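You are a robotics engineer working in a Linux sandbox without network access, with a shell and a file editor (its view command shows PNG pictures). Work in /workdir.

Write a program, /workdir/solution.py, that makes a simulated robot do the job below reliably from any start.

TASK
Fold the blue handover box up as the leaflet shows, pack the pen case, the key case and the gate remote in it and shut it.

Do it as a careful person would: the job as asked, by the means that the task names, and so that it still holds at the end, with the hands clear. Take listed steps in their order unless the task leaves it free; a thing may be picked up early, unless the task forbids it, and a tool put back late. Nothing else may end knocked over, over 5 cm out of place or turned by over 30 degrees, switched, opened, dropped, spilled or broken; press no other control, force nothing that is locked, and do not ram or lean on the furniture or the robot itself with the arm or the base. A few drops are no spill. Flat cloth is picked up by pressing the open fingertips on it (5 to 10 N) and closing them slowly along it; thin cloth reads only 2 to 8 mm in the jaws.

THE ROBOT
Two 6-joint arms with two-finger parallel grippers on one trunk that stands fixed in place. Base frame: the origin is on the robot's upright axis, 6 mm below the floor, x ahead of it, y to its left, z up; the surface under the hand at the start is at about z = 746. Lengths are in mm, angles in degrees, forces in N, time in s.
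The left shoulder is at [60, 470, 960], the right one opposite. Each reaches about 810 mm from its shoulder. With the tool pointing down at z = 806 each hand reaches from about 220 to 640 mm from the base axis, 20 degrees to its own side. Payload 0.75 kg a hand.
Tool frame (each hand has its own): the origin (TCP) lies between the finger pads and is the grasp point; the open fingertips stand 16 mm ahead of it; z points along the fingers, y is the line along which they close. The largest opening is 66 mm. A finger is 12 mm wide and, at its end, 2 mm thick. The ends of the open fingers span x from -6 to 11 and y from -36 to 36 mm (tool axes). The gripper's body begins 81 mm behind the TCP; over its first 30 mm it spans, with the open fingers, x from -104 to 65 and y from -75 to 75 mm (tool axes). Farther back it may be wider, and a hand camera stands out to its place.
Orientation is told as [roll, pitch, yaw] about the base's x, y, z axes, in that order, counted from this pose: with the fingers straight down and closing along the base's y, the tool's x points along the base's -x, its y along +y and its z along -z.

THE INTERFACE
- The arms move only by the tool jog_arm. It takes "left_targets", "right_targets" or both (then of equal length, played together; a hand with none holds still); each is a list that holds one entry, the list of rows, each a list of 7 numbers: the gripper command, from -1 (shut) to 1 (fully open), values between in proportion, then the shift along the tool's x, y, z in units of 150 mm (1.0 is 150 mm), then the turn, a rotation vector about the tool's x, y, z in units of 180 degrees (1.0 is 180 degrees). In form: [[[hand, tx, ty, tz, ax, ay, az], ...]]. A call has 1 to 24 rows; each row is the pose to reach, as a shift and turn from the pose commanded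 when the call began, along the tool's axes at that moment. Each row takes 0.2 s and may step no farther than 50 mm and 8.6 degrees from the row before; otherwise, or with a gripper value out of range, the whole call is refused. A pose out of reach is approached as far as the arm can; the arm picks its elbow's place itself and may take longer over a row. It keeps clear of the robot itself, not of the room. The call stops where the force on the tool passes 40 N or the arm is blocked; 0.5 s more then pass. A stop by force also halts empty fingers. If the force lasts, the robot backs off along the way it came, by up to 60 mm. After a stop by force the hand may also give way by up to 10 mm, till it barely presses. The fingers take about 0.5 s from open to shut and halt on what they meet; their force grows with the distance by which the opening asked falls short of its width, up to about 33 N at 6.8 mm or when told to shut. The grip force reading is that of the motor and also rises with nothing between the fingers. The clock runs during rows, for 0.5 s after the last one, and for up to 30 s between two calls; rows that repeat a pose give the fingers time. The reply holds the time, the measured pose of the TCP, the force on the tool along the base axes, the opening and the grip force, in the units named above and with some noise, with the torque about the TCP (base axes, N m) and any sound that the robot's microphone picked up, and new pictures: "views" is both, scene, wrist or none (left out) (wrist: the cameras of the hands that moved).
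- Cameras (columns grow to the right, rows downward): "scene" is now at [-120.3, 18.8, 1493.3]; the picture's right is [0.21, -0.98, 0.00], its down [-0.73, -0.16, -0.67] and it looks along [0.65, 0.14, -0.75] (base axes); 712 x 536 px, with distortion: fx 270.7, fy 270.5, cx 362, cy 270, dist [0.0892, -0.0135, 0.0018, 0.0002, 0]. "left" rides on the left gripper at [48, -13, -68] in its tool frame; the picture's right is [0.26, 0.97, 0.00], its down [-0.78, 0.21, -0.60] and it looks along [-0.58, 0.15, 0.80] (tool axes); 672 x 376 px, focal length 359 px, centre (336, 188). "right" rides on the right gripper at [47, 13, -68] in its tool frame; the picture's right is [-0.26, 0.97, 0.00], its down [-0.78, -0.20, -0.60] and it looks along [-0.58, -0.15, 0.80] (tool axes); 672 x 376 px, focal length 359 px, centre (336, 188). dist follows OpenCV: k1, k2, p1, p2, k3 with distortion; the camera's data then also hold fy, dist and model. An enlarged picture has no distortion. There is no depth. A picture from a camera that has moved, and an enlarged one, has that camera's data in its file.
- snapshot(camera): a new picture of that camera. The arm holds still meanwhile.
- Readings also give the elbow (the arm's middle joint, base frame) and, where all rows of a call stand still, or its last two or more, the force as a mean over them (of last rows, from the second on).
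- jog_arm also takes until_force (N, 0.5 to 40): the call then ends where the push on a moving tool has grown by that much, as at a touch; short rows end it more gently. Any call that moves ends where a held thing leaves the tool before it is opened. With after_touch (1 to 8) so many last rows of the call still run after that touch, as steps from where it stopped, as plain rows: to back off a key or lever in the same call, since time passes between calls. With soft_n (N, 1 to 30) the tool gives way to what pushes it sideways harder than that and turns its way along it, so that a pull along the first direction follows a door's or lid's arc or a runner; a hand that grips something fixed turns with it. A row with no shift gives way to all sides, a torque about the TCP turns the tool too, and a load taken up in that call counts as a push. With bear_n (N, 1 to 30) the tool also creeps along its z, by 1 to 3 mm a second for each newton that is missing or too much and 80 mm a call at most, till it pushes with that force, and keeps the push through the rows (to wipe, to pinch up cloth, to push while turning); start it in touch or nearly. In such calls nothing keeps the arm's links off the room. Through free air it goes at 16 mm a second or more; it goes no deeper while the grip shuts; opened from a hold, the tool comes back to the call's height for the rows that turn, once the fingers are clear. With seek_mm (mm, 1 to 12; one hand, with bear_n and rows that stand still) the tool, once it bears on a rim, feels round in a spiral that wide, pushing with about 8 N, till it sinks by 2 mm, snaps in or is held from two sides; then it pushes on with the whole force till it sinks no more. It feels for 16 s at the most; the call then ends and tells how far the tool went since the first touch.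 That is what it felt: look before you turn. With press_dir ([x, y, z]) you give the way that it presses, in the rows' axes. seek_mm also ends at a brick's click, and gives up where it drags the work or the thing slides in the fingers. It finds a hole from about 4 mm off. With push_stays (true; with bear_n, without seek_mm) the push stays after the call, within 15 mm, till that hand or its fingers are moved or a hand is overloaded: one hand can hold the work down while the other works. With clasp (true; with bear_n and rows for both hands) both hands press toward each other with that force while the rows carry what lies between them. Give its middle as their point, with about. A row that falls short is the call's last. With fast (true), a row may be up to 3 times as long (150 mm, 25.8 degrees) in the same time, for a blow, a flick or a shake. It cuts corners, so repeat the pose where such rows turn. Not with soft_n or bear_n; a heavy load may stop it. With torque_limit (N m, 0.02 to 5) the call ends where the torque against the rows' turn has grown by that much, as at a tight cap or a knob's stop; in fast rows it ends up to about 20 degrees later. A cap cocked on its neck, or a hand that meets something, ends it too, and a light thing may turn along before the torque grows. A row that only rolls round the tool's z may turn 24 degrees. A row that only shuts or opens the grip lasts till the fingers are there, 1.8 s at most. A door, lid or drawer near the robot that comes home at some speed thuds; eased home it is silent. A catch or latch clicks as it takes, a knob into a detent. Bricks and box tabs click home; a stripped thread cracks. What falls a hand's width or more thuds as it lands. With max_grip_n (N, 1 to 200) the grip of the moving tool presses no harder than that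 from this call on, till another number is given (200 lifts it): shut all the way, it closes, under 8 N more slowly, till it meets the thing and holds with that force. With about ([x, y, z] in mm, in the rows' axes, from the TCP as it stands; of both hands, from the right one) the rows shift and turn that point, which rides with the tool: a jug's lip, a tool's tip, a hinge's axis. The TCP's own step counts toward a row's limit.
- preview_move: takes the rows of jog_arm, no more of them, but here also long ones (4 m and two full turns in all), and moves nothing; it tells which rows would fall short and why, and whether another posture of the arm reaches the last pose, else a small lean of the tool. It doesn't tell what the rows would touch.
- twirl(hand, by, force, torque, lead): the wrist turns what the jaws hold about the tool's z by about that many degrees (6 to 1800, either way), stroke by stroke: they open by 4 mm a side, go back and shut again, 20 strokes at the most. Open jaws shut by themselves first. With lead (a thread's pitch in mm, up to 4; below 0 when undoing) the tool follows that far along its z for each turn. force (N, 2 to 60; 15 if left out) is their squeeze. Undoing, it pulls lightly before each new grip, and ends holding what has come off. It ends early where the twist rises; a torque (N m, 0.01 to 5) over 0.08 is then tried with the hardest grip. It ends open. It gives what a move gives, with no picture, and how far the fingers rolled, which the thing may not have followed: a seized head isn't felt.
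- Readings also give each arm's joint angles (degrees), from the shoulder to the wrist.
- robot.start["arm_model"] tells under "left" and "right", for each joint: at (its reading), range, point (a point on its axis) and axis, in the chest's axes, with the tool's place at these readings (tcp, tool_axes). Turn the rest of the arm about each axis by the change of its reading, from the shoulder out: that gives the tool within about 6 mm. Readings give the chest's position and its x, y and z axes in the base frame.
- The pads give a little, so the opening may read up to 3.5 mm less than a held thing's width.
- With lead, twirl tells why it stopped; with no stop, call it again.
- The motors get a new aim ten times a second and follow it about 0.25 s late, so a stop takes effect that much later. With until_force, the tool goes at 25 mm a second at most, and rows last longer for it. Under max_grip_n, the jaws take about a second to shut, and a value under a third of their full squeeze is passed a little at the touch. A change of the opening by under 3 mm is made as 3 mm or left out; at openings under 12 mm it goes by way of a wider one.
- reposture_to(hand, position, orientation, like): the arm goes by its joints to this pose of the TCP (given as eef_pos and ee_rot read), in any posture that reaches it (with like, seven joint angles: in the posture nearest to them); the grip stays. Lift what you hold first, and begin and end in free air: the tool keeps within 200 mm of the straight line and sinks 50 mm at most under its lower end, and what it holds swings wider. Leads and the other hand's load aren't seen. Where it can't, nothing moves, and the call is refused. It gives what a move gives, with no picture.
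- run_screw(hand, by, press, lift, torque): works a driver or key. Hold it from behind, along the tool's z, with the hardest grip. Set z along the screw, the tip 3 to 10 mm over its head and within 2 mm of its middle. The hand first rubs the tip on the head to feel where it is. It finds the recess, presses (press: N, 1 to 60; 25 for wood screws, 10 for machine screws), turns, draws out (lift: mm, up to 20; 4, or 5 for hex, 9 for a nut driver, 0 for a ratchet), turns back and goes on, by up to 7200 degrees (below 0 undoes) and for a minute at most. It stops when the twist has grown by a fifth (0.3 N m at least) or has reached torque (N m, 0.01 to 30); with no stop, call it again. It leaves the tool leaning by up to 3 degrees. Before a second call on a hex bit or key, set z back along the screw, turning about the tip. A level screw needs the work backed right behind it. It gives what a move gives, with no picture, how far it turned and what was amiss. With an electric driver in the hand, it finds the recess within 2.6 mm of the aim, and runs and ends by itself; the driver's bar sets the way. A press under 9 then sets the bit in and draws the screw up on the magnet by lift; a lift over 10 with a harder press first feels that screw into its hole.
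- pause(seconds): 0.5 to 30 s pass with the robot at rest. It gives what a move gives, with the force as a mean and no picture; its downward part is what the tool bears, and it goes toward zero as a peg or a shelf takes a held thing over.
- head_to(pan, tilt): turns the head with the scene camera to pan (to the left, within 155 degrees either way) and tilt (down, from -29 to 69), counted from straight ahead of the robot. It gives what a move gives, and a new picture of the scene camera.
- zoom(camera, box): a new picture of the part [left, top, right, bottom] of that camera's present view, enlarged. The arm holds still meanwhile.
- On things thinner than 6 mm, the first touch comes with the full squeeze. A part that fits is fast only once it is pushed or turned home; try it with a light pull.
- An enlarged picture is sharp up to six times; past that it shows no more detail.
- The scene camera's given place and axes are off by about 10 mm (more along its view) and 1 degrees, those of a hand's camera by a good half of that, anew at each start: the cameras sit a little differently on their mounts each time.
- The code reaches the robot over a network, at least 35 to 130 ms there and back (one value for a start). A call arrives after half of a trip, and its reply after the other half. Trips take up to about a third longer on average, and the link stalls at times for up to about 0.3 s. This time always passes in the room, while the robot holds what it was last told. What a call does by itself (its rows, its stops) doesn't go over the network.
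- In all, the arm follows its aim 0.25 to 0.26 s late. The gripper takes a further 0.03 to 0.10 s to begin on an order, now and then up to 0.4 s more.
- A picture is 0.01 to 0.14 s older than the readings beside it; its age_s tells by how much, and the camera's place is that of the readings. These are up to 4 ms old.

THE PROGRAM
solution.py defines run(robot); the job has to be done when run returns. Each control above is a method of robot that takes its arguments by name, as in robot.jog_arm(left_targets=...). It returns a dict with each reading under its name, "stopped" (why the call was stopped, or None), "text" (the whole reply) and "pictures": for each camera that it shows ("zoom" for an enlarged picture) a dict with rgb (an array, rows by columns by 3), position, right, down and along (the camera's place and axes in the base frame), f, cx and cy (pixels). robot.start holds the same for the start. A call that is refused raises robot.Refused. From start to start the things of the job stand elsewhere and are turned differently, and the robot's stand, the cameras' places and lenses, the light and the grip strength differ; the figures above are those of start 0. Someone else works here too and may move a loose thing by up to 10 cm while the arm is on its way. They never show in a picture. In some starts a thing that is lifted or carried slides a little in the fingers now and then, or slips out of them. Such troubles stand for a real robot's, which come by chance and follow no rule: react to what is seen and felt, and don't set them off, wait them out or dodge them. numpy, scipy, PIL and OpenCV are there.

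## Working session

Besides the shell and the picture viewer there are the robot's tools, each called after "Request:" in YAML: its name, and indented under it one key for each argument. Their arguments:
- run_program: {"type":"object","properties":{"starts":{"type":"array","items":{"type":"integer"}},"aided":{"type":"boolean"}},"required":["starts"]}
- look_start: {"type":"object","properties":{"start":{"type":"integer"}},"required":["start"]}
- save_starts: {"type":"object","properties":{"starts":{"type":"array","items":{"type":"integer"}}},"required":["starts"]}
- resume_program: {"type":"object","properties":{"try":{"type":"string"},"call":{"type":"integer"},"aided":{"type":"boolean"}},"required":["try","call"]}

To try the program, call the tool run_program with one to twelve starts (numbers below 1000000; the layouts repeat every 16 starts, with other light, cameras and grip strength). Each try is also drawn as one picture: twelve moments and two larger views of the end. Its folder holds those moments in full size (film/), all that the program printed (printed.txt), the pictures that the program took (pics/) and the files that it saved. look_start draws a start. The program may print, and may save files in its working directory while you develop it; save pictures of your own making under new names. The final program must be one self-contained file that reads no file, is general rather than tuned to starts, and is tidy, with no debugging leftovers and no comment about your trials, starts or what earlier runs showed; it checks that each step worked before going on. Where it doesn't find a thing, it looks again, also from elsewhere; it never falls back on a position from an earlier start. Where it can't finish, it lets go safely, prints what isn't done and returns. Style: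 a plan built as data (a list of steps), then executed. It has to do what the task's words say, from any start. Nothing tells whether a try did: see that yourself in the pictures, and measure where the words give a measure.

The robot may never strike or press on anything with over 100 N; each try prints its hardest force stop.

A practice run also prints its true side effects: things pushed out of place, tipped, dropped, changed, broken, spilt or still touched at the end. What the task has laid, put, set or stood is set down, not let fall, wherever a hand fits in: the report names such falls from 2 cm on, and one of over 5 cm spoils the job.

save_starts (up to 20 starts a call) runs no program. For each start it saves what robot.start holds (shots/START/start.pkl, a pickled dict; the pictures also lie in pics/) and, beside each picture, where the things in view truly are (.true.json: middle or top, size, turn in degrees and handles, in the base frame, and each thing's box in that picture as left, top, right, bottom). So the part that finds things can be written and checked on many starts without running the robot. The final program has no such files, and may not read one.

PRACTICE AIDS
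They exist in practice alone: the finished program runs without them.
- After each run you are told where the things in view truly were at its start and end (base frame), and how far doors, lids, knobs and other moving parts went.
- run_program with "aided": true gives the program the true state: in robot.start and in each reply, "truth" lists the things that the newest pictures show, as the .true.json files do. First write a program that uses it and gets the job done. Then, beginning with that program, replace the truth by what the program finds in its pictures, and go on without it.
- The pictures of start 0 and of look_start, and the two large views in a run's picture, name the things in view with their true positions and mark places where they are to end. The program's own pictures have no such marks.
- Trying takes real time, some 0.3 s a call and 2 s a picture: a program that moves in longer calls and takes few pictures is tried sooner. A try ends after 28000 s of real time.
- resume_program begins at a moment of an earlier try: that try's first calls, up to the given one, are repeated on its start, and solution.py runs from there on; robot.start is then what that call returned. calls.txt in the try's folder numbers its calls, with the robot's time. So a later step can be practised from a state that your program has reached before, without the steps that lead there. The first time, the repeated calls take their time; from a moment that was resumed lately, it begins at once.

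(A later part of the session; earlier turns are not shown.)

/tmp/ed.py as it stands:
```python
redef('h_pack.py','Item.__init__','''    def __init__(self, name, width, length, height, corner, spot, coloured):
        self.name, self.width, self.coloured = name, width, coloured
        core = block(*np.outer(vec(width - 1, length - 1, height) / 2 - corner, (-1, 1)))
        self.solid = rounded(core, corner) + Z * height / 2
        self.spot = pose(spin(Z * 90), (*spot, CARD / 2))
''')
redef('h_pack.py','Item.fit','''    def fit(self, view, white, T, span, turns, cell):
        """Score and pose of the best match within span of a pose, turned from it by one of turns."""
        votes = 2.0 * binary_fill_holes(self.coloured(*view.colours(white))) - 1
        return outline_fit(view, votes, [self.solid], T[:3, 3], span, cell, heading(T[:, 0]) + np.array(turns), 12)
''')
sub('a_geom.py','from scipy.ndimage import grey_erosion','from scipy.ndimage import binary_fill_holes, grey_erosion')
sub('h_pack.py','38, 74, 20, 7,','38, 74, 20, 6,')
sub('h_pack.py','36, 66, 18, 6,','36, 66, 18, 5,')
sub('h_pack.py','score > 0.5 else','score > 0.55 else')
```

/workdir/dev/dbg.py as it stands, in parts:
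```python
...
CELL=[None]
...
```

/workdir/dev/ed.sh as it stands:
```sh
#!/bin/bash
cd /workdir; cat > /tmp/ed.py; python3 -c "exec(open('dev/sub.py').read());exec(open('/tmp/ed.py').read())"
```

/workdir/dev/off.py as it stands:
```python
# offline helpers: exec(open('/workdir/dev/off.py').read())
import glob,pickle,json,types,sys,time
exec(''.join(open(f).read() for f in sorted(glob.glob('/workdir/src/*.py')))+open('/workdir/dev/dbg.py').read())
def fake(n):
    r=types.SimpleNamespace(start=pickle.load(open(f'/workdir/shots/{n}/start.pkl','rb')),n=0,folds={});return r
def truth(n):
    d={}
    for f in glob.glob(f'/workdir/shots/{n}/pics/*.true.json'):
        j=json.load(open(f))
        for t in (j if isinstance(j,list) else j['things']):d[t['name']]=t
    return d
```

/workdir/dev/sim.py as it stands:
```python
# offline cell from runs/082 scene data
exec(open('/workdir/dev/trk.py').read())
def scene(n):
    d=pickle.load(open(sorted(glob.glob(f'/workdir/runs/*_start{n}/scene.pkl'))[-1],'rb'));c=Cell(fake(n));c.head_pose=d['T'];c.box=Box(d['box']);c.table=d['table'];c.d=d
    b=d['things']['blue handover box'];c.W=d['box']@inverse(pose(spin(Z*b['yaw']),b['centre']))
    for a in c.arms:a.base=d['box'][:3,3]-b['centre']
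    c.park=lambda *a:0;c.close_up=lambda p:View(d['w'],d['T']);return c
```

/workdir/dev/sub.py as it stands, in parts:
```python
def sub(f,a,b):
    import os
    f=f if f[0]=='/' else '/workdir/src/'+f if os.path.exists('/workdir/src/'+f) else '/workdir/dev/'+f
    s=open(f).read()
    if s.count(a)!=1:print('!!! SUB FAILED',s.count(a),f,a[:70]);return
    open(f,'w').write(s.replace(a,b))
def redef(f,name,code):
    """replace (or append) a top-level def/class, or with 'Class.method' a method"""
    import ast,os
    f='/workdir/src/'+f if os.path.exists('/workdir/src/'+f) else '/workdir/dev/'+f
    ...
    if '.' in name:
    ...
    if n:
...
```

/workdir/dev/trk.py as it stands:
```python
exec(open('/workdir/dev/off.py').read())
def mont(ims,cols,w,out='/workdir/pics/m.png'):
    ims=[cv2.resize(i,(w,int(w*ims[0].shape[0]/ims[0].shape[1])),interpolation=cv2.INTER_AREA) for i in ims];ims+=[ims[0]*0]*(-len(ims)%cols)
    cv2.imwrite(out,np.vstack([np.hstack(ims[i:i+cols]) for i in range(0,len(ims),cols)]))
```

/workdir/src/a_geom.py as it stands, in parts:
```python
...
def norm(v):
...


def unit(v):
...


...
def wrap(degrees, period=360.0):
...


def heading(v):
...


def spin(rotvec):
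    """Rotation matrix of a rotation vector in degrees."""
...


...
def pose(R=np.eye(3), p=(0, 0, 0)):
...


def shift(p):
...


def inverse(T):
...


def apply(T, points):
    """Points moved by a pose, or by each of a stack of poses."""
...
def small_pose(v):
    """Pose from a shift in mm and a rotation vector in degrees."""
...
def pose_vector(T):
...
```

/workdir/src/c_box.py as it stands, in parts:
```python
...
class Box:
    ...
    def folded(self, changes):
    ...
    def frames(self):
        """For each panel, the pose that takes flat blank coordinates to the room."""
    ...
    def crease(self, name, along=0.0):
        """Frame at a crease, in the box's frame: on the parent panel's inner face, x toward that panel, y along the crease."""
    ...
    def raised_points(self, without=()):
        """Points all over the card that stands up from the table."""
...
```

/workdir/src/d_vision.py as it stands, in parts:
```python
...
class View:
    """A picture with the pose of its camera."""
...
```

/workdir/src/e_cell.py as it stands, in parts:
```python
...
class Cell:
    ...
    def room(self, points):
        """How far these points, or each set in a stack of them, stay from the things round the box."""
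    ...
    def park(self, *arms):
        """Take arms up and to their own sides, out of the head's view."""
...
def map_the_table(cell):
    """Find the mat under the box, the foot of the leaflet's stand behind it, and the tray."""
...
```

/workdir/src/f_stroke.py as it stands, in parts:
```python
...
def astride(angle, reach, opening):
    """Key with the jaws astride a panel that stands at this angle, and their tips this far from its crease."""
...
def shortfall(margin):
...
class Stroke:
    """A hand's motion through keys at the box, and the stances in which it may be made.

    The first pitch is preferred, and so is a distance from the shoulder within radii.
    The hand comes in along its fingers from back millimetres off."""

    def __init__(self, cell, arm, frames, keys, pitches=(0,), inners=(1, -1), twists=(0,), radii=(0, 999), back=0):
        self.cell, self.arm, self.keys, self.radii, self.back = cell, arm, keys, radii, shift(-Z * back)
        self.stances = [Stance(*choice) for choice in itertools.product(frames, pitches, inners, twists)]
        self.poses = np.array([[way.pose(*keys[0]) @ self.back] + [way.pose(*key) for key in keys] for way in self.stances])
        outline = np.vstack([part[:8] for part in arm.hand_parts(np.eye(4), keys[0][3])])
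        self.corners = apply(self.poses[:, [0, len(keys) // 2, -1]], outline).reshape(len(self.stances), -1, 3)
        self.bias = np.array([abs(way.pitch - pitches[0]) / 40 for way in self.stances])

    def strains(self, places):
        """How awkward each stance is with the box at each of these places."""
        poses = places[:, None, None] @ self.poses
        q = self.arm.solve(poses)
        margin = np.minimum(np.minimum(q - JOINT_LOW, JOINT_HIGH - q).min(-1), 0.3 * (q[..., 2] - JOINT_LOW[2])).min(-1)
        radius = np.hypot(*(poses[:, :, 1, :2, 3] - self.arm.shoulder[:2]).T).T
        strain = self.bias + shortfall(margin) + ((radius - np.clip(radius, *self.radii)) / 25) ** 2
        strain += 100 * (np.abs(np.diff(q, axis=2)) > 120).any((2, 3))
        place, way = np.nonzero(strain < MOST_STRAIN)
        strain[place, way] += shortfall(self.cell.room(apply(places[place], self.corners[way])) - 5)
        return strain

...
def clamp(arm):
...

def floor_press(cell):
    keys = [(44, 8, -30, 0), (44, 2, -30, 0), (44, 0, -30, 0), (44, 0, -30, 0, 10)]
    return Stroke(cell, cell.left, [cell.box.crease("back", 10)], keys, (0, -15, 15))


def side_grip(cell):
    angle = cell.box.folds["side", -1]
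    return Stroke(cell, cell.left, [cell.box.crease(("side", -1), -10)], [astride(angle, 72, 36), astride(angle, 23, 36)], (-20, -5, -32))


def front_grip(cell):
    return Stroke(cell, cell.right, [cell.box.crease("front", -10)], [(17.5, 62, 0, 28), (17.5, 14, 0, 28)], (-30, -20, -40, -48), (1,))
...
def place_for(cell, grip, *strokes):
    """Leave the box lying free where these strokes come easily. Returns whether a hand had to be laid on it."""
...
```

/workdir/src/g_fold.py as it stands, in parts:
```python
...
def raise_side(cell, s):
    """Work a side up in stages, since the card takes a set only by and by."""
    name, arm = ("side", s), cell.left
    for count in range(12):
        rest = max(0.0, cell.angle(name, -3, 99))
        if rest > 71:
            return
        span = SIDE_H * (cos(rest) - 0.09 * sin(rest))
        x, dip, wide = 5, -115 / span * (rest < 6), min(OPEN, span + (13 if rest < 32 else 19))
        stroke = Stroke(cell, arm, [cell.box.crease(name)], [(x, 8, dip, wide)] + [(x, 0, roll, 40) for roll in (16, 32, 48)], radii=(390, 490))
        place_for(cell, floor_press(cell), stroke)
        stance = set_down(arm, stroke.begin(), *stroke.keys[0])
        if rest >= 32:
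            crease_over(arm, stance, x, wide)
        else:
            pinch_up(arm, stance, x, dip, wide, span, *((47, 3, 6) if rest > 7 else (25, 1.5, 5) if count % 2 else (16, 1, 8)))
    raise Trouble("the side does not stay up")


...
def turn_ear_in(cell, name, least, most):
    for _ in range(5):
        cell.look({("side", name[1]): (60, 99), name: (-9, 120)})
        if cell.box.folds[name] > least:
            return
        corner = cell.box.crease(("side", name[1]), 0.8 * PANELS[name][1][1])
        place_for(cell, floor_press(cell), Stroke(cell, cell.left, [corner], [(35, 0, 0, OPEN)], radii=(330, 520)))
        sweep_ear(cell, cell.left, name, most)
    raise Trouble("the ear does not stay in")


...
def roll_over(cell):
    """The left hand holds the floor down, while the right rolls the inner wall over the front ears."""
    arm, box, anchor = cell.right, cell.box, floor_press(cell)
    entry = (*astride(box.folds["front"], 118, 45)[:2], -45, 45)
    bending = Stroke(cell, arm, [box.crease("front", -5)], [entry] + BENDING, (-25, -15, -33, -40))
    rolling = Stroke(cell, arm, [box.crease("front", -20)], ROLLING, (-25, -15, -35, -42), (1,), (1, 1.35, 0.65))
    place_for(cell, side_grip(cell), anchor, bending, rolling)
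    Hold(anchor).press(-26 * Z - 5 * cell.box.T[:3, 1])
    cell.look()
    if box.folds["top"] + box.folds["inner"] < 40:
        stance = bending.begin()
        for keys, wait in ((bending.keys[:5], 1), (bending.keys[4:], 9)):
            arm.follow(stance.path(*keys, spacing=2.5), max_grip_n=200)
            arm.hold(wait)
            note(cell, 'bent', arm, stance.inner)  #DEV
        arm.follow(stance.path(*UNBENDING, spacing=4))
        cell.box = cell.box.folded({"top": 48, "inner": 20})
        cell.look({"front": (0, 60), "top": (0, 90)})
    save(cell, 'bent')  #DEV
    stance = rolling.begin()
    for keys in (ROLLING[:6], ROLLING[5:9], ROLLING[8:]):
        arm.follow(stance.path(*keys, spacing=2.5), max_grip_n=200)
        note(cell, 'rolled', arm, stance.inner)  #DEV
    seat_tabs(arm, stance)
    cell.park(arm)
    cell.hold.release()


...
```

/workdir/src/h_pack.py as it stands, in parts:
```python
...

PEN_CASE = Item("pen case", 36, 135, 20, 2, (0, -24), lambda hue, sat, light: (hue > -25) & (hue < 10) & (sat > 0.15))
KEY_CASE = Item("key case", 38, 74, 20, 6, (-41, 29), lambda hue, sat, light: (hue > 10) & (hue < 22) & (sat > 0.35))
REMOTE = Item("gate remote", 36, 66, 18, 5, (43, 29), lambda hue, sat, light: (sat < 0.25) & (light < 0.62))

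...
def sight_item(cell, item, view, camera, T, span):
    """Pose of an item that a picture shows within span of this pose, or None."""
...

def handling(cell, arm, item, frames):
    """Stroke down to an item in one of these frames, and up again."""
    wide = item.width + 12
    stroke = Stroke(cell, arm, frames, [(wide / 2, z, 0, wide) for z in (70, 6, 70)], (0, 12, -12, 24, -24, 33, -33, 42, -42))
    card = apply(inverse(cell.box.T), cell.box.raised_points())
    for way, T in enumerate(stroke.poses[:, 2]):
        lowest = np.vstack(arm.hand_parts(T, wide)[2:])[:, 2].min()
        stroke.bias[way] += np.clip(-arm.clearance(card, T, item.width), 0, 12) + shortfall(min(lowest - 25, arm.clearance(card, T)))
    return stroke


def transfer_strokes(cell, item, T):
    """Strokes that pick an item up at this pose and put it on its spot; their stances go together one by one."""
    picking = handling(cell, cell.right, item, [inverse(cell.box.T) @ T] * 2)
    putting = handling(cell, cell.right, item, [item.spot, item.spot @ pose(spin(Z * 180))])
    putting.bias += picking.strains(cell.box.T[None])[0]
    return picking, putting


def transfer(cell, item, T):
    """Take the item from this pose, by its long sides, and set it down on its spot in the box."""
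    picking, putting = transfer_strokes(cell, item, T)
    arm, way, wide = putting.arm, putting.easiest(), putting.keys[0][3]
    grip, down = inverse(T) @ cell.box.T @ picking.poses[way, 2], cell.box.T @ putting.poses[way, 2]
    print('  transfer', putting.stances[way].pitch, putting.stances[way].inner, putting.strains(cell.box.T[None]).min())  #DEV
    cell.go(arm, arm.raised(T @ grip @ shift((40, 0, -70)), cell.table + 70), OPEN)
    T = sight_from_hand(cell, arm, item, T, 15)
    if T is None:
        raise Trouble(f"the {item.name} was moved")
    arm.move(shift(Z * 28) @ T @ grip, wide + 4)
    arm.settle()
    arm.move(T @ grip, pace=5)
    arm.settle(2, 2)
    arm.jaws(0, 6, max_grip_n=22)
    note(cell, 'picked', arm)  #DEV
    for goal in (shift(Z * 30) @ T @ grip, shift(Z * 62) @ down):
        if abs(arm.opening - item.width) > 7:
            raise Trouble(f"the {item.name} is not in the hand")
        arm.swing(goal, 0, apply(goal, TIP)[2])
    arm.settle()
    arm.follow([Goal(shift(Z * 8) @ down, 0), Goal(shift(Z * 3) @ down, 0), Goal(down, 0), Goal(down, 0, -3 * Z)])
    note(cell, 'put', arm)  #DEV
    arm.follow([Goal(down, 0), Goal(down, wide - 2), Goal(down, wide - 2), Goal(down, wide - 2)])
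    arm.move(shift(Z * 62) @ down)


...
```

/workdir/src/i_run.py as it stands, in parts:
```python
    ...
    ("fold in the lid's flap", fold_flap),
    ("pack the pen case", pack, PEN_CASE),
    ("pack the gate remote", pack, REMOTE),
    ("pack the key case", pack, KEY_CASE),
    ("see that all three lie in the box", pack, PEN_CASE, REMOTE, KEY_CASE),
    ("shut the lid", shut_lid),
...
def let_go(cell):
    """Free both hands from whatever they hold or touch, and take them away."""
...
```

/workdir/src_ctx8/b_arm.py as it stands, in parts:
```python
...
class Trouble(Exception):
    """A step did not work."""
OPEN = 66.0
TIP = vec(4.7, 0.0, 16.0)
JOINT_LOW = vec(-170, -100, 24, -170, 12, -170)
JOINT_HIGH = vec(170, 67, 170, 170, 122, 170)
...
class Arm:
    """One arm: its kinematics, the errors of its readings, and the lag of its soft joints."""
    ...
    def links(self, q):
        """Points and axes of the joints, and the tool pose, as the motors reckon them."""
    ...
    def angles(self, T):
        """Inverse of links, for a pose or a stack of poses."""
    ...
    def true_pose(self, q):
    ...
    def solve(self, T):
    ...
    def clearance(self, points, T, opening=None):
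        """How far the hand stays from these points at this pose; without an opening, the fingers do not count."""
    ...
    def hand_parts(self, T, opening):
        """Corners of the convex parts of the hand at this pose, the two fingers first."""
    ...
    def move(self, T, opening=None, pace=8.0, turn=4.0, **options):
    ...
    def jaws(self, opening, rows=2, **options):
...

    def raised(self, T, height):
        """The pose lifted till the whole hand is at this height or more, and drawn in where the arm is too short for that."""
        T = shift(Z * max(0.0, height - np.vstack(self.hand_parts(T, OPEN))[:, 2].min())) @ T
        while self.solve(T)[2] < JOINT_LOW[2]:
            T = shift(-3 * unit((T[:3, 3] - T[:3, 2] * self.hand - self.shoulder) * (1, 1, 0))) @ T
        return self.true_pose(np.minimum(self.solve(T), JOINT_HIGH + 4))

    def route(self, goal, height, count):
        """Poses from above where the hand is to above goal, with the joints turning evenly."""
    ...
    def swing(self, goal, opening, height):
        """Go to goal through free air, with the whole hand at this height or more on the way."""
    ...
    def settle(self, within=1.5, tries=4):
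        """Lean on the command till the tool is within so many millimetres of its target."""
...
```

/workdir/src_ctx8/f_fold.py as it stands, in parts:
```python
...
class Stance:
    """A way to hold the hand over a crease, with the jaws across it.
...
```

```bash
cd /workdir && cat > dev/dry.py <<'E'
# dry run of the plan with a perfect robot: python3 dev/dry.py N...
exec(open('/workdir/dev/sim.py').read())
import contextlib
servo_log=note=save=looked=sighted=lambda *a,**k:0
class Fake:
    class Refused(Exception):pass
    def __init__(s,c):s.c=c;s.n=0;s.clock=0;s.thick=2;s.rep=dict(c.robot.start);s.worst=99
    def out(s,**k):
        s.n+=1;r=dict(s.rep,stopped=None,text='');s.clock+=.6+k.get('seconds',0)
        for a in s.c.arms:
            rows=k.get(a.side+'_targets')
            if rows:
                s.clock+=.2*len(rows[0]);P=[np.eye(4)]+[small_pose(np.array(x[1:])*([150]*3+[180]*3)) for x in rows[0]]
                for A,B in zip(P,P[1:]):
                    m=pose_vector(inverse(A)@B)
                    if norm(m[:3])>50 or norm(m[3:])>8.6:print('   ROW TOO LONG',m)
                Q=a.angles(np.array([a.command@inverse(P[-1])@p for p in P]));mg=np.minimum(Q-JOINT_LOW,JOINT_HIGH-Q).min(0)
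                if np.delete(mg,4).min()<-4.5 or (JOINT_HIGH-Q)[:,4].min()<-5:print('   LIMIT',a.side,mg.round())
                if np.abs(np.diff(Q,axis=0)).max()>30:print('   JUMP',a.side,np.abs(np.diff(Q,axis=0)).max(0).round())
                rm=min(s.c.room(np.vstack(a.hand_parts(a.true_pose(q),a.grip)[2:])) for q in Q)
                if rm<5:print('   ROOM',a.side,round(rm))
            r[a.side+'_joint angles']=np.insert(a.signs*a.aim,2,0);r[a.side+'_eef_pos']=a.links(a.aim)[2][:3,3];r[a.side+'_opening']=max(a.grip,s.thick)
        return r
    jog_arm=pause=reposture_to=out
for n in map(int,sys.argv[1:]):
    c=CELL[0]=scene(n)
    with contextlib.redirect_stdout(None):map_the_table(c)
    del c.park;R=c.robot=c.left.robot=c.right.robot=Fake(c);c.park(*c.arms);c.check_box=lambda:0;seen={}
    SEQ={'side':[0,5,20,40,78],'front ear':[0,50,80],'back ear':[0,50,87],'front':[0,32,9,90],'back':[0,42],'wing':[0,75,90],'flap':[0,62]}
    def look(loose=None):
        for k in loose or ():
            s=SEQ.get(k if isinstance(k,str) else k[0]);i=seen[k]=seen.get(k,-1)+1
            if s and i<len(s):c.box=c.box.folded({k:s[i]})
    c.look=look
    where={it:sight_item(c,it,View(c.d['z'],c.head_pose),'scene',c.tray,100) for it in(PEN_CASE,KEY_CASE,REMOTE)}
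    def sight_from_head(cell,it,T,span):return where.get(it,c.box.T@it.spot)
    def sight_from_hand(cell,arm,it,T,span):return where.pop(it)
    print('#####',n,c.box.T[:2,3].round(),round(heading(c.box.T[:,0])),'tray',c.tray[:2,3].round())
    for i,(what,step,*args) in list(enumerate(PLAN))[4:]:
        t=time.time();buf=io.StringIO()
        with contextlib.redirect_stdout(buf):
            for k in range(2):
                try:step(c,*args);break
                except Trouble as e:print('TROUBLE',e);let_go(c)
        L=[l.strip() for l in buf.getvalue().split('\n') if l.strip() and not l.startswith('  ear') and not(l.startswith('  stroke') and float(l.split()[-1])<1.5)]
        if L:print(i,step.__name__,f'{time.time()-t:.0f}s','; '.join(dict.fromkeys(L)))
    print('calls',R.n,'clock',round(R.clock))
E
time python3 dev/dry.py 0
```

```text
##### 0 [459. 181.] -7 tray [ 466. -174.]
5 raise_side 1s plan 6.4 [414. 241.] -7 [0.0, 5.7]; stroke left 0 -1 0 5.7; stroke left 0 -1 0 5.6; stroke left 0 -1 0 5.3; stroke left 0 -1 0 5.0
10 raise_front 1s plan 0.8 [429. 226.] -7 [0.3, 0.1]
11 lock_front 2s plan 6.4 [429. 106.] -7 [0.4, 0.0, 0.4, 3.2]; stroke right -35 1 1 3.2
14 raise_back 1s plan 2.6 [429.  91.] 3 [0.0, 0.0]; stroke right -40 1 0 4.3
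15 fold_wing 1s plan 0.5 [429.  91.] 3 [0.0, 0.1]; plan 0.4 [429.  91.] 3 [0.0, 0.0]
16 fold_wing 1s plan 0.5 [429.  91.] 13 [0.0, 0.0]; plan 0.4 [429.  91.] 13 [0.0, 0.0]
18 pack 2s plan 1.8 [429.  31.] 13 [0.0, 1.2]; transfer 24 1 1.2; TROUBLE the pen case is not in the hand
19 pack 1s plan 7.6 [414.  46.] 83 [1.3, 2.6]; transfer -33 1 2.635283161251245; TROUBLE the gate remote is not in the hand
20 pack 0s transfer -12 1 0.6; TROUBLE the key case is not in the hand
22 shut_lid 1s plan 2.1 [444.  61.] 13 [0.0, 0.0, 0.0]
calls 374 clock 1173
real	0m16.171s
user	0m20.316s
sys	0m1.094s
```

```bash
cd /workdir && bash dev/ed.sh <<'E'
sub('f_stroke.py','''        margin = np.minimum(np.minimum(q - JOINT_LOW, JOINT_HIGH - q).min(-1), 0.3 * (q[..., 2] - JOINT_LOW[2])).min(-1)
''','''        margin = np.minimum((q - JOINT_LOW) * (1, 1, 1, 1, 2, 1), JOINT_HIGH - q).min((2, 3))
        margin = np.minimum(margin, self.elbow_share * (q[..., 2].min(2) - JOINT_LOW[2]))
''')
sub('f_stroke.py','''        self.bias = np.array([abs(way.pitch - pitches[0]) / 40 for way in self.stances])
''','''        self.bias = np.array([abs(way.pitch - pitches[0]) / 40 for way in self.stances])
        # A stretched arm meters forces badly.
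        self.elbow_share = 0.3 if max(map(len, keys)) > 4 else 0.7
''')
E
python3 - <<'E'
s=open('/workdir/dev/dry.py').read()
s=s.replace("t=time.time();buf","R.thick=36 if step is pack else 2;t=time.time();buf").replace("    print('#####'","    def clamp(arm):arm.jaws(0,4)\n    print('#####'")
open('/workdir/dev/dry.py','w').write(s)
E
export OMP_NUM_THREADS=1; (python3 dev/dry.py 0 1 2 3 4 5 > /tmp/d1.txt 2>&1 &  python3 dev/dry.py 6 7 8 9 10 11 > /tmp/d2.txt 2>&1; wait); cut -c1-260 /tmp/d1.txt /tmp/d2.txt
```

```text
##### 0 [459. 181.] -7 tray [ 466. -174.]
5 raise_side 1s plan 3.9 [414. 241.] -7 [0.0, 3.2]; stroke left 0 -1 0 3.2; stroke left 0 -1 0 3.1; stroke left 0 -1 0 2.8; stroke left 0 -1 0 2.5
10 raise_front 1s plan 0.4 [414. 241.] -7 [0.3, 0.0]
11 lock_front 2s plan 5.4 [429. 106.] -7 [0.0, 0.0, 0.4, 3.2]; stroke right -35 1 1 3.2
14 raise_back 1s plan 2.6 [429.  91.] 3 [0.0, 0.0]; stroke right -40 1 0 4.3
15 fold_wing 1s plan 0.5 [429.  91.] 3 [0.0, 0.1]; plan 0.4 [429.  91.] 3 [0.0, 0.0]
16 fold_wing 1s plan 0.4 [429.  91.] 3 [0.0, 0.0]
18 pack 1s plan 1.8 [414.  16.] 3 [0.3, 0.7]; transfer 12 1 0.6776313232284628
19 pack 2s plan 7.9 [414.  46.] 83 [1.3, 2.6]; transfer -33 1 2.635283161251245
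20 pack 1s transfer -12 1 0.6
22 shut_lid 1s plan 2.1 [444.  61.] 13 [0.0, 0.0, 0.0]
calls 378 clock 1213
##### 1 [517. 209.] -28 tray [324. -82.]
4 raise_side 1s plan 1.8 [472. 209.] -28 [0.0, 1.4]
5 raise_side 0s plan 79.4 [532. 314.] -28 [0.0, 78.1]; TROUBLE the left hand cannot get at the box
8 turn_ear_in 1s plan 5.5 [487. 254.] -28 [0.0, 4.7]
9 turn_ear_in 1s plan 4.4 [457. 209.] -28 [0.0, 3.3]
10 raise_front 1s plan 1.1 [502. 194.] 2 [0.1, 0.2]
11 lock_front 2s plan 5.4 [472. 119.] 22 [0.0, 0.0, 2.3, 1.2]; stroke right -33 1 0 2.3; ROOM right -3; ROOM right 2
14 raise_back 1s plan 1.3 [472. 104.] 22 [0.5, 0.0]
15 fold_wing 1s plan 1.5 [487.  89.] 12 [0.6, 0.2]; plan 1.3 [487.  89.] 12 [0.6, 0.0]
16 fold_wing 1s plan 1.0 [487.  89.] 22 [0.3, 0.0]; plan 0.7 [487.  89.] 22 [0.3, 0.0]
18 pack 2s plan 3.5 [517. -16.] 22 [0.0, 1.5]; transfer -24 -1 1.5239918580238896
19 pack 2s plan 13.8 [502. -31.] 22 [0.0, 13.4]; transfer -42 1 13.375874530317661; ROOM right -29
20 pack 1s transfer 12 -1 1.2; ROOM right 4
22 shut_lid 2s plan 2.4 [517.  59.] 12 [0.3, 0.0, 0.5]
calls 376 clock 1156
##### 2 [401. 182.] 13 tray [ 342. -160.]
5 raise_side 1s plan 0.4 [371. 212.] 13 [0.0, 0.0]
6 turn_ear_in 1s plan 0.2 [386. 197.] 13 [0.0, 0.0]; LIMIT left [147.  54.  42. 118.  19.  -7.]; TROUBLE the left arm cannot reach its next pose; While letting go: the left arm cannot reach its next pose; LIMIT left [147.  50.  47. 118.  19.  -9.]; JUMP left [
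10 raise_front 1s plan 0.9 [401. 197.] 13 [0.4, 0.0]
11 lock_front 2s plan 1.4 [401. 122.] 23 [0.0, 0.0, 0.0, 0.0]
14 raise_back 1s plan 0.2 [401. 122.] 13 [0.0, 0.0]
15 fold_wing 1s plan 0.4 [401. 107.] 3 [0.0, 0.2]; plan 0.1 [401. 107.] 3 [0.0, 0.1]
16 fold_wing 1s plan 0.0 [401. 107.] 3 [0.0, 0.0]
18 pack 2s plan 1.0 [326.  47.] 3 [0.0, 0.0]; transfer 0 1 0.0
19 pack 2s plan 3.9 [461.   2.] 63 [0.0, 1.7]; transfer -33 1 1.7027786430804477
20 pack 1s transfer -12 1 0.6
22 shut_lid 2s plan 1.3 [446.  62.] 13 [0.0, 0.0, 0.0]
calls 385 clock 1194
##### 3 [361. 154.] 25 tray [ 375. -201.]
4 raise_side 1s plan 1.0 [406. 154.] 25 [0.0, 0.0]
5 raise_side 1s plan 0.4 [376. 184.] 25 [0.0, 0.0]
6 turn_ear_in 1s plan 0.2 [391. 184.] 25 [0.0, 0.0]; LIMIT left [142.  45.  36.  78.   5.  -8.]; JUMP left [  0.   2.   0.   5.   1. 356.]; TROUBLE the left arm cannot reach its next pose; LIMIT left [148.  56.  34. 103.  10. -10.]; JUMP left [  0.   3.   1.  
10 raise_front 1s plan 0.8 [406. 184.] 15 [0.4, 0.0]
11 lock_front 2s plan 1.7 [406.  94.] 15 [0.0, 0.0, 0.3, 0.0]
14 raise_back 1s plan 0.0 [406.  94.] 15 [0.0, 0.0]
15 fold_wing 1s plan 0.4 [406.  79.] -5 [0.0, 0.0]; plan 0.0 [406.  79.] -5 [0.0, 0.0]
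16 fold_wing 1s plan 0.2 [406.  79.] 5 [0.0, 0.0]; plan 0.0 [406.  79.] 5 [0.0, 0.0]
18 pack 2s plan 0.8 [361.  19.] 5 [0.0, 0.1]; transfer 0 1 0.061554969998189255
19 pack 2s plan 1.8 [331.   4.] 5 [0.0, 1.4]; transfer 24 1 1.4352803848360975
20 pack 1s transfer 0 -1 0.0
calls 375 clock 1175
##### 4 [438.  76.] -2 tray [ 382. -262.]
4 raise_side 1s plan 0.5 [408. 106.] -2 [0.0, 0.0]
5 raise_side 1s plan 1.4 [363. 226.] -2 [0.0, 0.0]
6 turn_ear_in 1s plan 0.5 [393. 196.] -2 [0.0, 0.1]
10 raise_front 1s plan 4.4 [408. 196.] -2 [0.3, 0.0]; stroke left -32 -1 0 8.0
11 lock_front 2s plan 2.2 [438.  76.] -12 [0.0, 0.0, 0.2, 0.1]
14 raise_back 1s plan 0.2 [438.  76.] -2 [0.0, 0.0]
15 fold_wing 1s plan 0.0 [438.  76.] -2 [0.0, 0.0]
16 fold_wing 1s plan 0.2 [438.  76.] 8 [0.0, 0.0]; plan 0.0 [438.  76.] 8 [0.0, 0.0]
18 pack 2s plan 0.9 [378.  16.] 8 [0.0, 0.0]; transfer 0 1 0.003058234461358145
19 pack 1s plan 0.8 [363. -59.] 8 [0.0, 0.0]; transfer 0 1 0.0
20 pack 1s transfer 0 -1 0.0
calls 379 clock 1216
##### 5 [399. 270.] 8 tray [341. -96.]
4 raise_side 1s plan 1.1 [429. 210.] 8 [0.0, 0.3]
5 raise_side 1s plan 0.6 [384. 255.] 8 [0.0, 0.0]; LIMIT left [147.  46.  56. 125.  27.  -6.]
6 turn_ear_in 1s plan 0.4 [414. 225.] 8 [0.0, 0.0]
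10 raise_front 1s plan 0.9 [414. 255.] -2 [0.3, 0.0]
11 lock_front 3s plan 5.5 [399. 180.] 28 [0.0, 0.4, 2.5, 1.1]; stroke right -33 1 0 2.5
14 raise_back 1s plan 1.6 [399. 150.] 18 [0.3, 0.0]; stroke right -48 1 0 1.5
15 fold_wing 1s plan 1.4 [399. 120.] -2 [0.1, 0.0]; plan 1.0 [384. 120.] -2 [0.0, 0.0]
16 fold_wing 1s plan 0.9 [384. 120.] 8 [0.0, 0.0]; plan 0.7 [384. 120.] 8 [0.0, 0.0]
18 pack 2s plan 2.9 [354. 105.] 8 [0.0, 2.6]; transfer 33 1 2.552250548153722; ROOM right -12; ROOM right -10
19 pack 2s plan 9.2 [459.  45.] 58 [0.0, 6.5]; transfer -33 1 6.486486092573394
20 pack 1s transfer -12 1 0.7611259853794725
22 shut_lid 2s plan 2.1 [384. 135.] 18 [0.0, 0.0, 0.0]
calls 403 clock 1284
##### 6 [448. 215.] 17 tray [405. -97.]
5 raise_side 1s plan 0.7 [403. 260.] 17 [0.0, 0.0]
6 turn_ear_in 1s plan 0.3 [418. 245.] 17 [0.0, 0.1]
10 raise_front 1s plan 0.9 [418. 245.] -3 [0.3, 0.0]
11 lock_front 2s plan 25.9 [403. 185.] 27 [0.4, 0.0, 15.9, 8.7]; stroke right -33 1 0 15.9; stroke right -42 1 0.65 8.7; LIMIT right [103.  -5.   5. 114.  23.  89.]; LIMIT right [103.  -6.   5. 115.  23.  89.]; LIMIT right [103.  -7.   6. 117.  23.  89.]; LIMI
14 raise_back 1s plan 5.8 [403. 125.] 17 [0.2, 0.0]; stroke right -48 1 0 9.5
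15 fold_wing 1s plan 2.1 [388. 110.] -3 [0.5, 0.0]; plan 2.2 [388. 110.] -3 [0.5, 0.0]
16 fold_wing 1s plan 1.6 [403. 125.] 17 [0.2, 0.0]; plan 0.7 [403. 125.] 17 [0.2, 0.0]
18 pack 2s plan 12.5 [388.  95.] 7 [1.6, 9.3]; transfer 33 1 9.255277767060864
19 pack 1s TROUBLE the right hand cannot get at the box
20 pack 2s plan 14.0 [403. 125.] 37 [0.2, 7.0]; stroke right -40 1 0 1.9; transfer 33 -1 6.983124161064167
21 pack 1s TROUBLE the right hand cannot get at the box
22 shut_lid 1s plan 0.9 [403. 125.] 17 [0.2, 0.0, 0.2]
calls 381 clock 1207
##### 7 [406.  28.] 1 tray [ 397. -315.]
4 raise_side 1s plan 1.2 [421. 133.] 1 [0.0, 0.1]
5 raise_side 1s plan 1.3 [376. 238.] 1 [0.0, 0.1]
6 turn_ear_in 1s plan 0.4 [406. 208.] 1 [0.0, 0.0]
10 raise_front 1s plan 0.6 [406. 208.] 1 [0.4, 0.0]
11 lock_front 2s plan 1.4 [406. 133.] 21 [0.1, 0.0, 0.0, 0.0]
14 raise_back 1s plan 0.0 [406. 133.] 21 [0.0, 0.0]
15 fold_wing 1s plan 0.5 [436. 103.] 1 [0.0, 0.0]; plan 0.0 [436. 103.] 1 [0.0, 0.0]
16 fold_wing 1s plan 0.2 [421. 103.] 1 [0.0, 0.0]; plan 0.0 [421. 103.] 1 [0.0, 0.0]
18 pack 2s plan 0.8 [376.  43.] 1 [0.0, 0.1]; transfer 0 1 0.052757988827068156
19 pack 1s plan 0.8 [361. -32.] 1 [0.0, 0.0]; transfer 0 1 0.001588868408510784
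20 pack 1s transfer 0 -1 0.0
calls 380 clock 1218
##### 8 [453. 254.] -169 tray [ 536. -169.]
4 raise_side 1s plan 0.6 [393. 254.] -169 [0.0, 0.0]
5 raise_side 1s plan 1.1 [483. 269.] -169 [0.0, 0.1]
6 turn_ear_in 1s plan 0.6 [438. 299.] -169 [0.0, 0.0]
10 raise_front 2s plan 3.6 [483. 164.] 1 [0.0, 0.0]
11 lock_front 2s plan 1.0 [423. 104.] 21 [0.0, 0.0, 0.0, 0.0]
14 raise_back 1s plan 0.0 [423. 104.] 21 [0.0, 0.0]
15 fold_wing 1s plan 0.4 [438.  89.] 1 [0.0, 0.0]; plan 0.0 [438.  89.] 1 [0.0, 0.0]
16 fold_wing 1s plan 0.2 [438.  89.] 11 [0.0, 0.0]; plan 0.0 [438.  89.] 11 [0.0, 0.0]
18 pack 2s plan 19.0 [423.  74.] 21 [0.0, 18.7]; transfer 33 1 18.707978053016195
19 pack 2s plan 7.3 [438.  14.] 21 [0.0, 6.6]; transfer -33 1 6.633806043055799
20 pack 1s transfer 12 1 0.6059273196801418
calls 378 clock 1217
##### 9 [386. 170.] 14 tray [ 388. -194.]
4 raise_side 0s plan 0.4 [431. 170.] 14 [0.0, 0.0]; TROUBLE the left arm cannot reach its next pose
5 raise_side 0s plan 0.4 [356. 185.] 14 [0.0, 0.0]; TROUBLE the left arm cannot reach its next pose
6 turn_ear_in 0s plan 0.2 [401. 170.] 14 [0.0, 0.1]; TROUBLE the left arm cannot reach its next pose
10 raise_front 1s TROUBLE the left hand cannot get at the box
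11 lock_front 2s stroke right -25 1 0 17.2; stroke right -42 1 0.65 5.7
14 raise_back 1s plan 4.6 [386. 125.] 14 [0.0, 0.0]; stroke right -48 1 0 7.4
15 fold_wing 1s plan 1.3 [401.  80.] -6 [0.0, 0.0]; plan 0.7 [401.  80.] -6 [0.0, 0.0]
16 fold_wing 1s plan 0.8 [401.  80.] 4 [0.0, 0.0]; plan 0.7 [401.  80.] 4 [0.0, 0.0]
18 pack 2s plan 0.7 [371.  20.] 4 [0.0, 0.0]; transfer 0 1 0.016249022964900255
19 pack 2s plan 2.8 [356.   5.] 4 [0.4, 2.1]; transfer 33 -1 2.087915418667103
20 pack 1s transfer 0 1 0.18052425326861302; ROOM right 0; ROOM right 2
calls 279 clock 856
##### 10 [416. 190.] 50 tray [ 530. -136.]
10 raise_front 1s plan 1.2 [416. 190.] 10 [0.4, 0.0]
11 lock_front 2s plan 2.7 [416. 130.] 20 [0.0, 0.0, 1.2, 0.3]
14 raise_back 1s plan 0.5 [416. 130.] 20 [0.3, 0.0]
15 fold_wing 1s plan 1.1 [446.  85.] 0 [0.1, 0.0]; plan 0.4 [446.  85.] 0 [0.1, 0.0]
16 fold_wing 1s plan 0.5 [446.  85.] 10 [0.0, 0.0]; plan 0.4 [446.  85.] 10 [0.0, 0.0]
18 pack 2s plan 56.4 [431.  55.] 20 [0.0, 56.0]; TROUBLE the right hand cannot get at the box
19 pack 2s plan 27.9 [446.  55.] 30 [0.0, 27.7]; TROUBLE the right hand cannot get at the box
20 pack 1s transfer 24 1 1.2843954239427677
21 pack 2s plan 56.2 [431.  55.] 20 [0.0, 56.0]; TROUBLE the right hand cannot get at the box
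calls 356 clock 1132
##### 11 [482. 101.] 6 tray [ 476. -246.]
4 raise_side 1s plan 0.8 [422. 146.] 6 [0.0, 0.0]
5 raise_side 1s plan 1.0 [362. 221.] 6 [0.0, 0.0]
6 turn_ear_in 1s plan 0.4 [392. 191.] 6 [0.0, 0.0]; TROUBLE the left arm cannot reach its next pose; While letting go: the left arm cannot reach its next pose
7 turn_ear_in 1s TROUBLE the left arm cannot reach its next pose; While letting go: the left arm cannot reach its next pose
8 turn_ear_in 1s TROUBLE the left arm cannot reach its next pose; While letting go: the left arm cannot reach its next pose
9 turn_ear_in 1s TROUBLE the left arm cannot reach its next pose; While letting go: the left arm cannot reach its next pose
10 raise_front 1s plan 5.7 [407. 191.] 6 [0.4, 0.0]; stroke left -5 1 0 10.3; TROUBLE the left arm cannot reach its next pose; While letting go: the left arm cannot reach its next pose
11 lock_front 2s plan 6.5 [392. 146.] 26 [0.4, 0.4, 0.0, 0.0]; stroke left -5 1 0 10.3; TROUBLE the left arm cannot reach its next pose; While letting go: the left arm cannot reach its next pose
14 raise_back 1s plan 9.0 [392. 161.] 16 [0.5, 0.0]; stroke right -48 1 0 16.2; TROUBLE the left arm cannot reach its next pose; While letting go: the left arm cannot reach its next pose
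15 fold_wing 1s plan 1.1 [392. 116.] -4 [0.0, 0.0]; LIMIT left [145.  47.  51. 119.  22.  -9.]; JUMP left [  0.   3.   1.   3.   2. 358.]; plan 0.4 [392. 116.] -4 [0.0, 0.0]
16 fold_wing 1s plan 0.4 [392. 116.] -4 [0.0, 0.0]
18 pack 2s plan 1.0 [392.  26.] 6 [0.0, 0.0]; transfer 0 1 0.02998453007146672
19 pack 1s plan 1.5 [407. -19.] -64 [0.0, 0.1]; transfer 0 -1 0.10472886782891633
20 pack 1s plan 1.1 [392. -34.] -74 [0.0, 0.6]; transfer -12 1 0.6
22 shut_lid 1s plan 1.3 [422.  26.] -14 [0.0, 0.0, 0.0]
calls 293 clock 812
```

```bash
cd /workdir && cat > /tmp/t3.py <<'E'
exec(open('/workdir/dev/off.py').read())
r=fake(0);print(r.start['arm_model']['right']['range'],r.start['arm_model']['right']['at'],Arm(r,'right').signs,Arm(r,'right').crook)
for n in range(16):
    a=Arm(fake(n),'right');l=Arm(fake(n),'left');d=truth(n);print(n,d['handover goods tray']['centre'][:2],d['handover goods tray']['yaw'],end=' ')
    for it in(PEN_CASE,REMOTE,KEY_CASE):
        if it.name not in d:continue
        t=d[it.name];yaw=wrap(t['yaw']+(90 if t['size'][0]>t['size'][1] else 0),180);F=pose(spin(Z*yaw),np.add(t['centre'],(0,0,-10)))
        print('|',it.name[:3],round(norm((F[:3,3]-a.shoulder)[:2])),round(yaw),end=' ')
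        if it is PEN_CASE:
          for off,roll in((0,0),(-30,0),(0,-8),(-30,-8),(-30,-15)):
            m=[(round(a.margin(Stance(F@shift(Y*off),p,i).pose(24,6,roll,48))),p) for p in(24,33,42,50) for i in(1,-1)];print(max(m),end='')
    print()
E
python3 /tmp/t3.py
```

```text
[[-175.0, 175.0], [-104.0, 70.0], [0.0, 0.0], [2.0, 178.0], [-175.0, 175.0], [-105.0, 126.0], [-175.0, 175.0]] [51.13, 11.76, 0.0, 83.86, -0.02, 85.31, 50.84] [1. 1. 1. 1. 1. 1.] 11.229953801812188
0 [475.0, -156.0] -83.0 | pen 576 9 (13, 33)(15, 33)(18, 24)(19, 24)(22, 24)| gat 510 0 | key 480 12 
1 [325.0, -74.0] -132.0 | pen 471 -40 (1, 24)(-3, 24)(10, 42)(8, 42)(17, 42)| gat 457 -49 | key 514 -37 
2 [357.0, -159.0] -96.0 | pen 473 -4 (29, 50)(29, 50)(28, 50)(29, 50)(29, 50)| gat 415 -13 | key 416 -1 Traceback (most recent call last):
  File "/tmp/t3.py", line 4, in <module>
    a=Arm(fake(n),'right');l=Arm(fake(n),'left');d=truth(n);print(n,d['handover goods tray']['centre'][:2],d['handover goods tray']['yaw'],end=' ')
                                                                    ~^^^^^^^^^^^^^^^^^^^^^^^
KeyError: 'handover goods tray'
```

```bash
cd /workdir && ls shots | tr '\n' ' ' && sed -i "s/d=truth(n);print(n,d\['handover goods tray'\]\['centre'\]\[:2\],d\['handover goods tray'\]\['yaw'\],end=' ')/d=truth(n) if n>11 else pickle.load(open(f'runs\/082_start{n}\/scene.pkl','rb'))['things'];y=d.get('handover goods tray');print(n,y and (y['centre'][:2],y['yaw']),end=' ')/" /tmp/t3.py && python3 /tmp/t3.py | tail -14
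```

```text
0 1 10 11 12 13 14 15 2 3 4 5 6 7 8 9 2 ([357.0, -159.0], -96.0) | pen 473 -4 (29, 50)(29, 50)(28, 50)(29, 50)(29, 50)| gat 415 -13 | key 416 -1 
3 ([381.0, -178.0], -90.0) | pen 483 2 (28, 42)(29, 42)(26, 50)(27, 50)(27, 50)| gat 421 -7 | key 407 5 
4 ([379.0, -248.0], -88.0) | pen 444 4 (32, 33)(33, 33)(31, 42)(32, 42)(30, 42)| gat 379 -5 | key 352 7 
5 ([343.0, -99.0], -86.0) | pen 511 6 (27, 24)(28, 42)(24, 50)(25, 50)(26, 50)| gat 452 -3 | key 448 9 
6 ([410.0, -83.0], -86.0) | pen 569 6 (18, 33)(20, 33)(21, 33)(23, 33)(22, 42)| gat 508 -3 | key 498 9 
7 ([391.0, -323.0], -87.0) | pen 422 5 (32, 33)(34, 24)(30, 42)(31, 33)(30, 42)| gat 356 -4 | key 315 8 
8 ([528.0, -153.0], -81.0) | pen 625 11 (-3, 42)(-1, 33)(6, 24)(7, 33)(12, 24)| gat 558 2 | key 520 14 
9 ([367.0, -171.0], -97.0) | pen 472 -5 (28, 50)(28, 50)(28, 50)(29, 50)(29, 50)| gat 413 -14 | key 413 -2 
10 ([522.0, -118.0], -72.0) | pen 641 20 (-13, 24)(-13, 24)(-5, 33)(-3, 24)(5, 24)| gat 574 11 | key 531 23 
11 ([470.0, -257.0], -78.0) | pen 523 14 (18, 24)(18, 24)(22, 24)(22, 24)(25, 24)| gat 457 5 | key 409 17 
12 ([548.0, -257.0], 84.0) | pen 477 -4 (29, 33)(30, 33)(28, 42)(28, 42)(26, 42)| gat 543 -13 | key 578 -1 
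13 ([393.0, -187.0], 77.0) | pen 401 -11 (31, 50)(31, 50)(32, 50)(28, 50)(26, 50)| gat 453 -20 | key 460 -8 
14 ([336.0, -353.0], -102.0) | pen 354 -10 (34, 50)(36, 42)(34, 50)(34, 50)(34, 50)| gat 289 -19 | key 267 -7 
15 None | pen 554 27 (15, 24)(16, 24)(19, 24)(20, 24)(23, 24)| gat 487 18 | key 445 30 
```

```bash
cd /workdir && bash dev/ed.sh <<'E'
redef('b_arm.py','Arm.raised','''    def raised(self, T, height):
        """The pose lifted till the whole hand is at this height or more, and eased where the arm cannot reach that."""
        q = self.solve(T)
        T = shift(Z * max(0.0, height - np.vstack(self.hand_parts(T, OPEN))[:, 2].min())) @ T
        while self.solve(T)[2] < JOINT_LOW[2]:
            T = shift(-3 * unit((T[:3, 3] - T[:3, 2] * self.hand - self.shoulder) * (1, 1, 0))) @ T
        return self.true_pose(np.clip(q + wrap(self.solve(T) - q), JOINT_LOW - 2, JOINT_HIGH + 2))
''')
redef('f_stroke.py','floor_press','''def floor_press(cell, roll=0):
    keys = [(44, 8, roll, 0), (44, 2, roll, 0), (44, 0, roll, 0), (44, 0, roll, 0, 10)]
    return Stroke(cell, cell.left, [cell.box.crease("back", 5)], keys, (0, -15, 15))
''')
redef('f_stroke.py','side_grip','''def side_grip(cell):
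    angle = cell.box.folds["side", -1]
    if angle < 60:
        return floor_press(cell)
    return Stroke(cell, cell.left, [cell.box.crease(("side", -1), -10)], [astride(angle, 72, 36), astride(angle, 23, 36)], (-20, -8, -32, -42))
''')
sub('g_fold.py','''        place_for(cell, floor_press(cell), stroke)''','''        place_for(cell, side_grip(cell), stroke)''')
sub('g_fold.py','''        place_for(cell, floor_press(cell), Stroke(''','''        place_for(cell, side_grip(cell), Stroke(''')
sub('g_fold.py','cell.box, floor_press(cell)','cell.box, floor_press(cell, -30)')
sub('g_fold.py','[box.crease("front", -5)]','[box.crease("front", along) for along in (-10, -45)]')
sub('g_fold.py','[box.crease("front", -20)]','[box.crease("front", along) for along in (-20, -33)]')
sub('f_stroke.py','''        self.bias = np.array([abs(way.pitch - pitches[0]) / 40 for way in self.stances])''','''        self.bias = np.array([abs(way.pitch - pitches[0]) / 40 + norm((way.frame - frames[0])[:3, 3]) / 25 for way in self.stances])''')
sub('f_stroke.py','The first pitch is preferred, and so','The first frame and pitch are preferred, and so')
sub('h_pack.py','(0, -24)','(0, 29)');sub('h_pack.py','(-41, 29)','(-41, -24)');sub('h_pack.py','(43, 29)','(43, -24)')
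redef('h_pack.py','handling','''def handling(cell, item, frames, roll):
    """The right hand's stroke down to an item in one of these frames, and up again."""
    arm, wide = cell.right, item.width + 12
    tilt = pose(spin(Y * roll), (0, 0, 6 + abs(roll) / 7))
    keys = [(wide / 2, z, 0, wide) for z in (64, 0, 64)]
    stroke = Stroke(cell, arm, [frame @ tilt for frame in frames], keys, (0, 12, -12, 24, -24, 33, -33, 42, -42))
    card = apply(inverse(cell.box.T), cell.box.raised_points())
    for way, T in enumerate(stroke.poses[:, 2]):
        body = np.vstack(arm.hand_parts(cell.box.T @ T, wide)[2:])
        room = min(body[:, 2].min() - cell.table - 25, arm.clearance(card, T))
        stroke.bias[way] += np.clip(-arm.clearance(card, T, item.width), 0, 12) + shortfall(room) + abs(roll) / 12
    return stroke
''')
redef('h_pack.py','transfer_strokes','''def transfer_strokes(cell, item, T):
    """Strokes that pick an item up at this pose and put it on its spot; their stances go together one by one."""
    choices = {roll: handling(cell, item, [inverse(cell.box.T) @ T] * 2, roll) for roll in (0, 8, -8, 15, -15, 21, -21)}
    roll = min(choices, key=lambda roll: choices[roll].strains(cell.box.T[None]).min())
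    putting = handling(cell, item, [item.spot, item.spot @ pose(spin(Z * 180))], roll)
    putting.bias += choices[roll].strains(cell.box.T[None])[0]
    return choices[roll], putting
''')
sub('h_pack.py','''    for goal in (shift(Z * 30) @ T @ grip, shift(Z * 62) @ down):
        if abs(arm.opening - item.width) > 7:
            raise Trouble(f"the {item.name} is not in the hand")
        arm.swing(goal, 0, apply(goal, TIP)[2])
    arm.settle()
''','''    arm.move(shift(Z * 15) @ T @ grip)
    check_held(arm, item)
    cell.go(arm, shift(Z * 60) @ down, 0, 68)
    arm.settle()
    check_held(arm, item)
''')
sub('h_pack.py','''def transfer(cell''','''def check_held(arm, item):
    if abs(arm.opening - item.width) > 7:
        raise Trouble(f"the {item.name} is not in the hand")


def transfer(cell''')
sub('i_run.py','''    ("pack the pen case", pack, PEN_CASE),
    ("pack the gate remote", pack, REMOTE),
    ("pack the key case", pack, KEY_CASE),
    ("see that all three lie in the box", pack, PEN_CASE, REMOTE, KEY_CASE),''','''    ("pack the pen case", pack, PEN_CASE),
    ("pack the key case", pack, KEY_CASE),
    ("pack the gate remote", pack, REMOTE),
    ("see that all three lie in the box", pack, PEN_CASE, KEY_CASE, REMOTE),''')
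E
cat > dev/dry.sh <<'E'
export OMP_NUM_THREADS=1; cd /workdir; (python3 dev/dry.py $1 > /tmp/d1.txt 2>&1 &  python3 dev/dry.py $2 > /tmp/d2.txt 2>&1; wait); cat /tmp/d1.txt /tmp/d2.txt | sed -E 's/plan [012]\.[0-9] \[[^]]*\] -?[0-9]+ \[[^]]*\];? ?//g; s/transfer -?[0-9]+ -?1 [01]\.[0-9]*//' | grep -vE '^[0-9]+ [a-z_]+ [0-9]+s *$' | cut -c1-220
E
bash dev/dry.sh "0 1 2 3 4 5" "6 7 8 9 10 11"
```

```text
##### 0 [459. 181.] -7 tray [ 466. -174.]
15 fold_wing 1s ROOM left -15; ROOM left 0
18 pack 3s plan 3.3 [444.  61.] 43 [0.0, 2.2]; transfer 33 1 2.1847273418067044
calls 380 clock 1207
##### 1 [517. 209.] -28 tray [324. -82.]
11 lock_front 3s plan 3.9 [457. 134.] 22 [0.0, 0.0, 1.5, 1.5]; stroke right -25 1 0 1.5; stroke right -42 1 0.65 1.5; ROOM right -3; ROOM right 1
14 raise_back 1s stroke right -48 1 0 2.1
18 pack 3s plan 4.6 [502. -31.] 22 [0.0, 1.7]; 
19 pack 1s ; ROOM right 4
20 pack 2s transfer 24 1 4.389022622995068
calls 375 clock 1186
##### 2 [401. 182.] 13 tray [ 342. -160.]
calls 366 clock 1160
##### 3 [361. 154.] 25 tray [ 375. -201.]
calls 364 clock 1157
##### 4 [438.  76.] -2 tray [ 382. -262.]
calls 368 clock 1166
##### 5 [399. 270.] 8 tray [341. -96.]
11 lock_front 3s plan 4.4 [369. 180.] 38 [0.7, 0.4, 0.7, 1.3]
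18 pack 3s plan 3.7 [444.  75.] 68 [0.3, 1.6]; 
20 pack 3s plan 8.9 [324. 105.] 8 [0.0, 4.7]; ROOM right -9; ROOM right -4; transfer 33 -1 4.712015605034109
calls 377 clock 1196
##### 6 [448. 215.] 17 tray [405. -97.]
11 lock_front 3s plan 18.2 [403. 185.] 27 [0.3, 0.0, 12.2, 4.7]; stroke right -33 1 0 12.2; stroke right -42 1 0.65 4.7
14 raise_back 1s plan 5.8 [403. 125.] 17 [0.2, 0.0]; stroke right -48 1 0 9.5
18 pack 3s plan 41.1 [403. 125.] 37 [0.2, 35.2]; TROUBLE the right hand cannot get at the box
20 pack 3s plan 33.4 [388.  95.] 7 [1.6, 30.0]; TROUBLE the right hand cannot get at the box
21 pack 4s plan 42.3 [403. 125.] 37 [0.2, 35.2]; stroke right -40 1 0 1.9; TROUBLE the right hand cannot get at the box
calls 371 clock 1160
##### 7 [406.  28.] 1 tray [ 397. -315.]
calls 368 clock 1186
##### 8 [453. 254.] -169 tray [ 536. -169.]
10 raise_front 1s plan 3.6 [423. 224.] 11 [0.3, 0.0]
18 pack 3s plan 7.9 [453.  59.] 71 [0.5, 6.0]; transfer 24 -1 5.955484851912238
20 pack 3s plan 3.3 [423.  14.] 11 [0.0, 1.2]; 
calls 379 clock 1212
##### 9 [386. 170.] 14 tray [ 388. -194.]
20 pack 3s ROOM right 5; 
calls 376 clock 1190
##### 10 [416. 190.] 50 tray [ 530. -136.]
18 pack 3s plan 17.1 [431.  55.] 10 [0.0, 16.7]; transfer -12 -1 16.70579221562552
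20 pack 3s plan 7.5 [446.  40.] 20 [1.0, 6.3]; transfer -33 1 6.2725668230978116
calls 361 clock 1158
##### 11 [482. 101.] 6 tray [ 476. -246.]
calls 363 clock 1158
```

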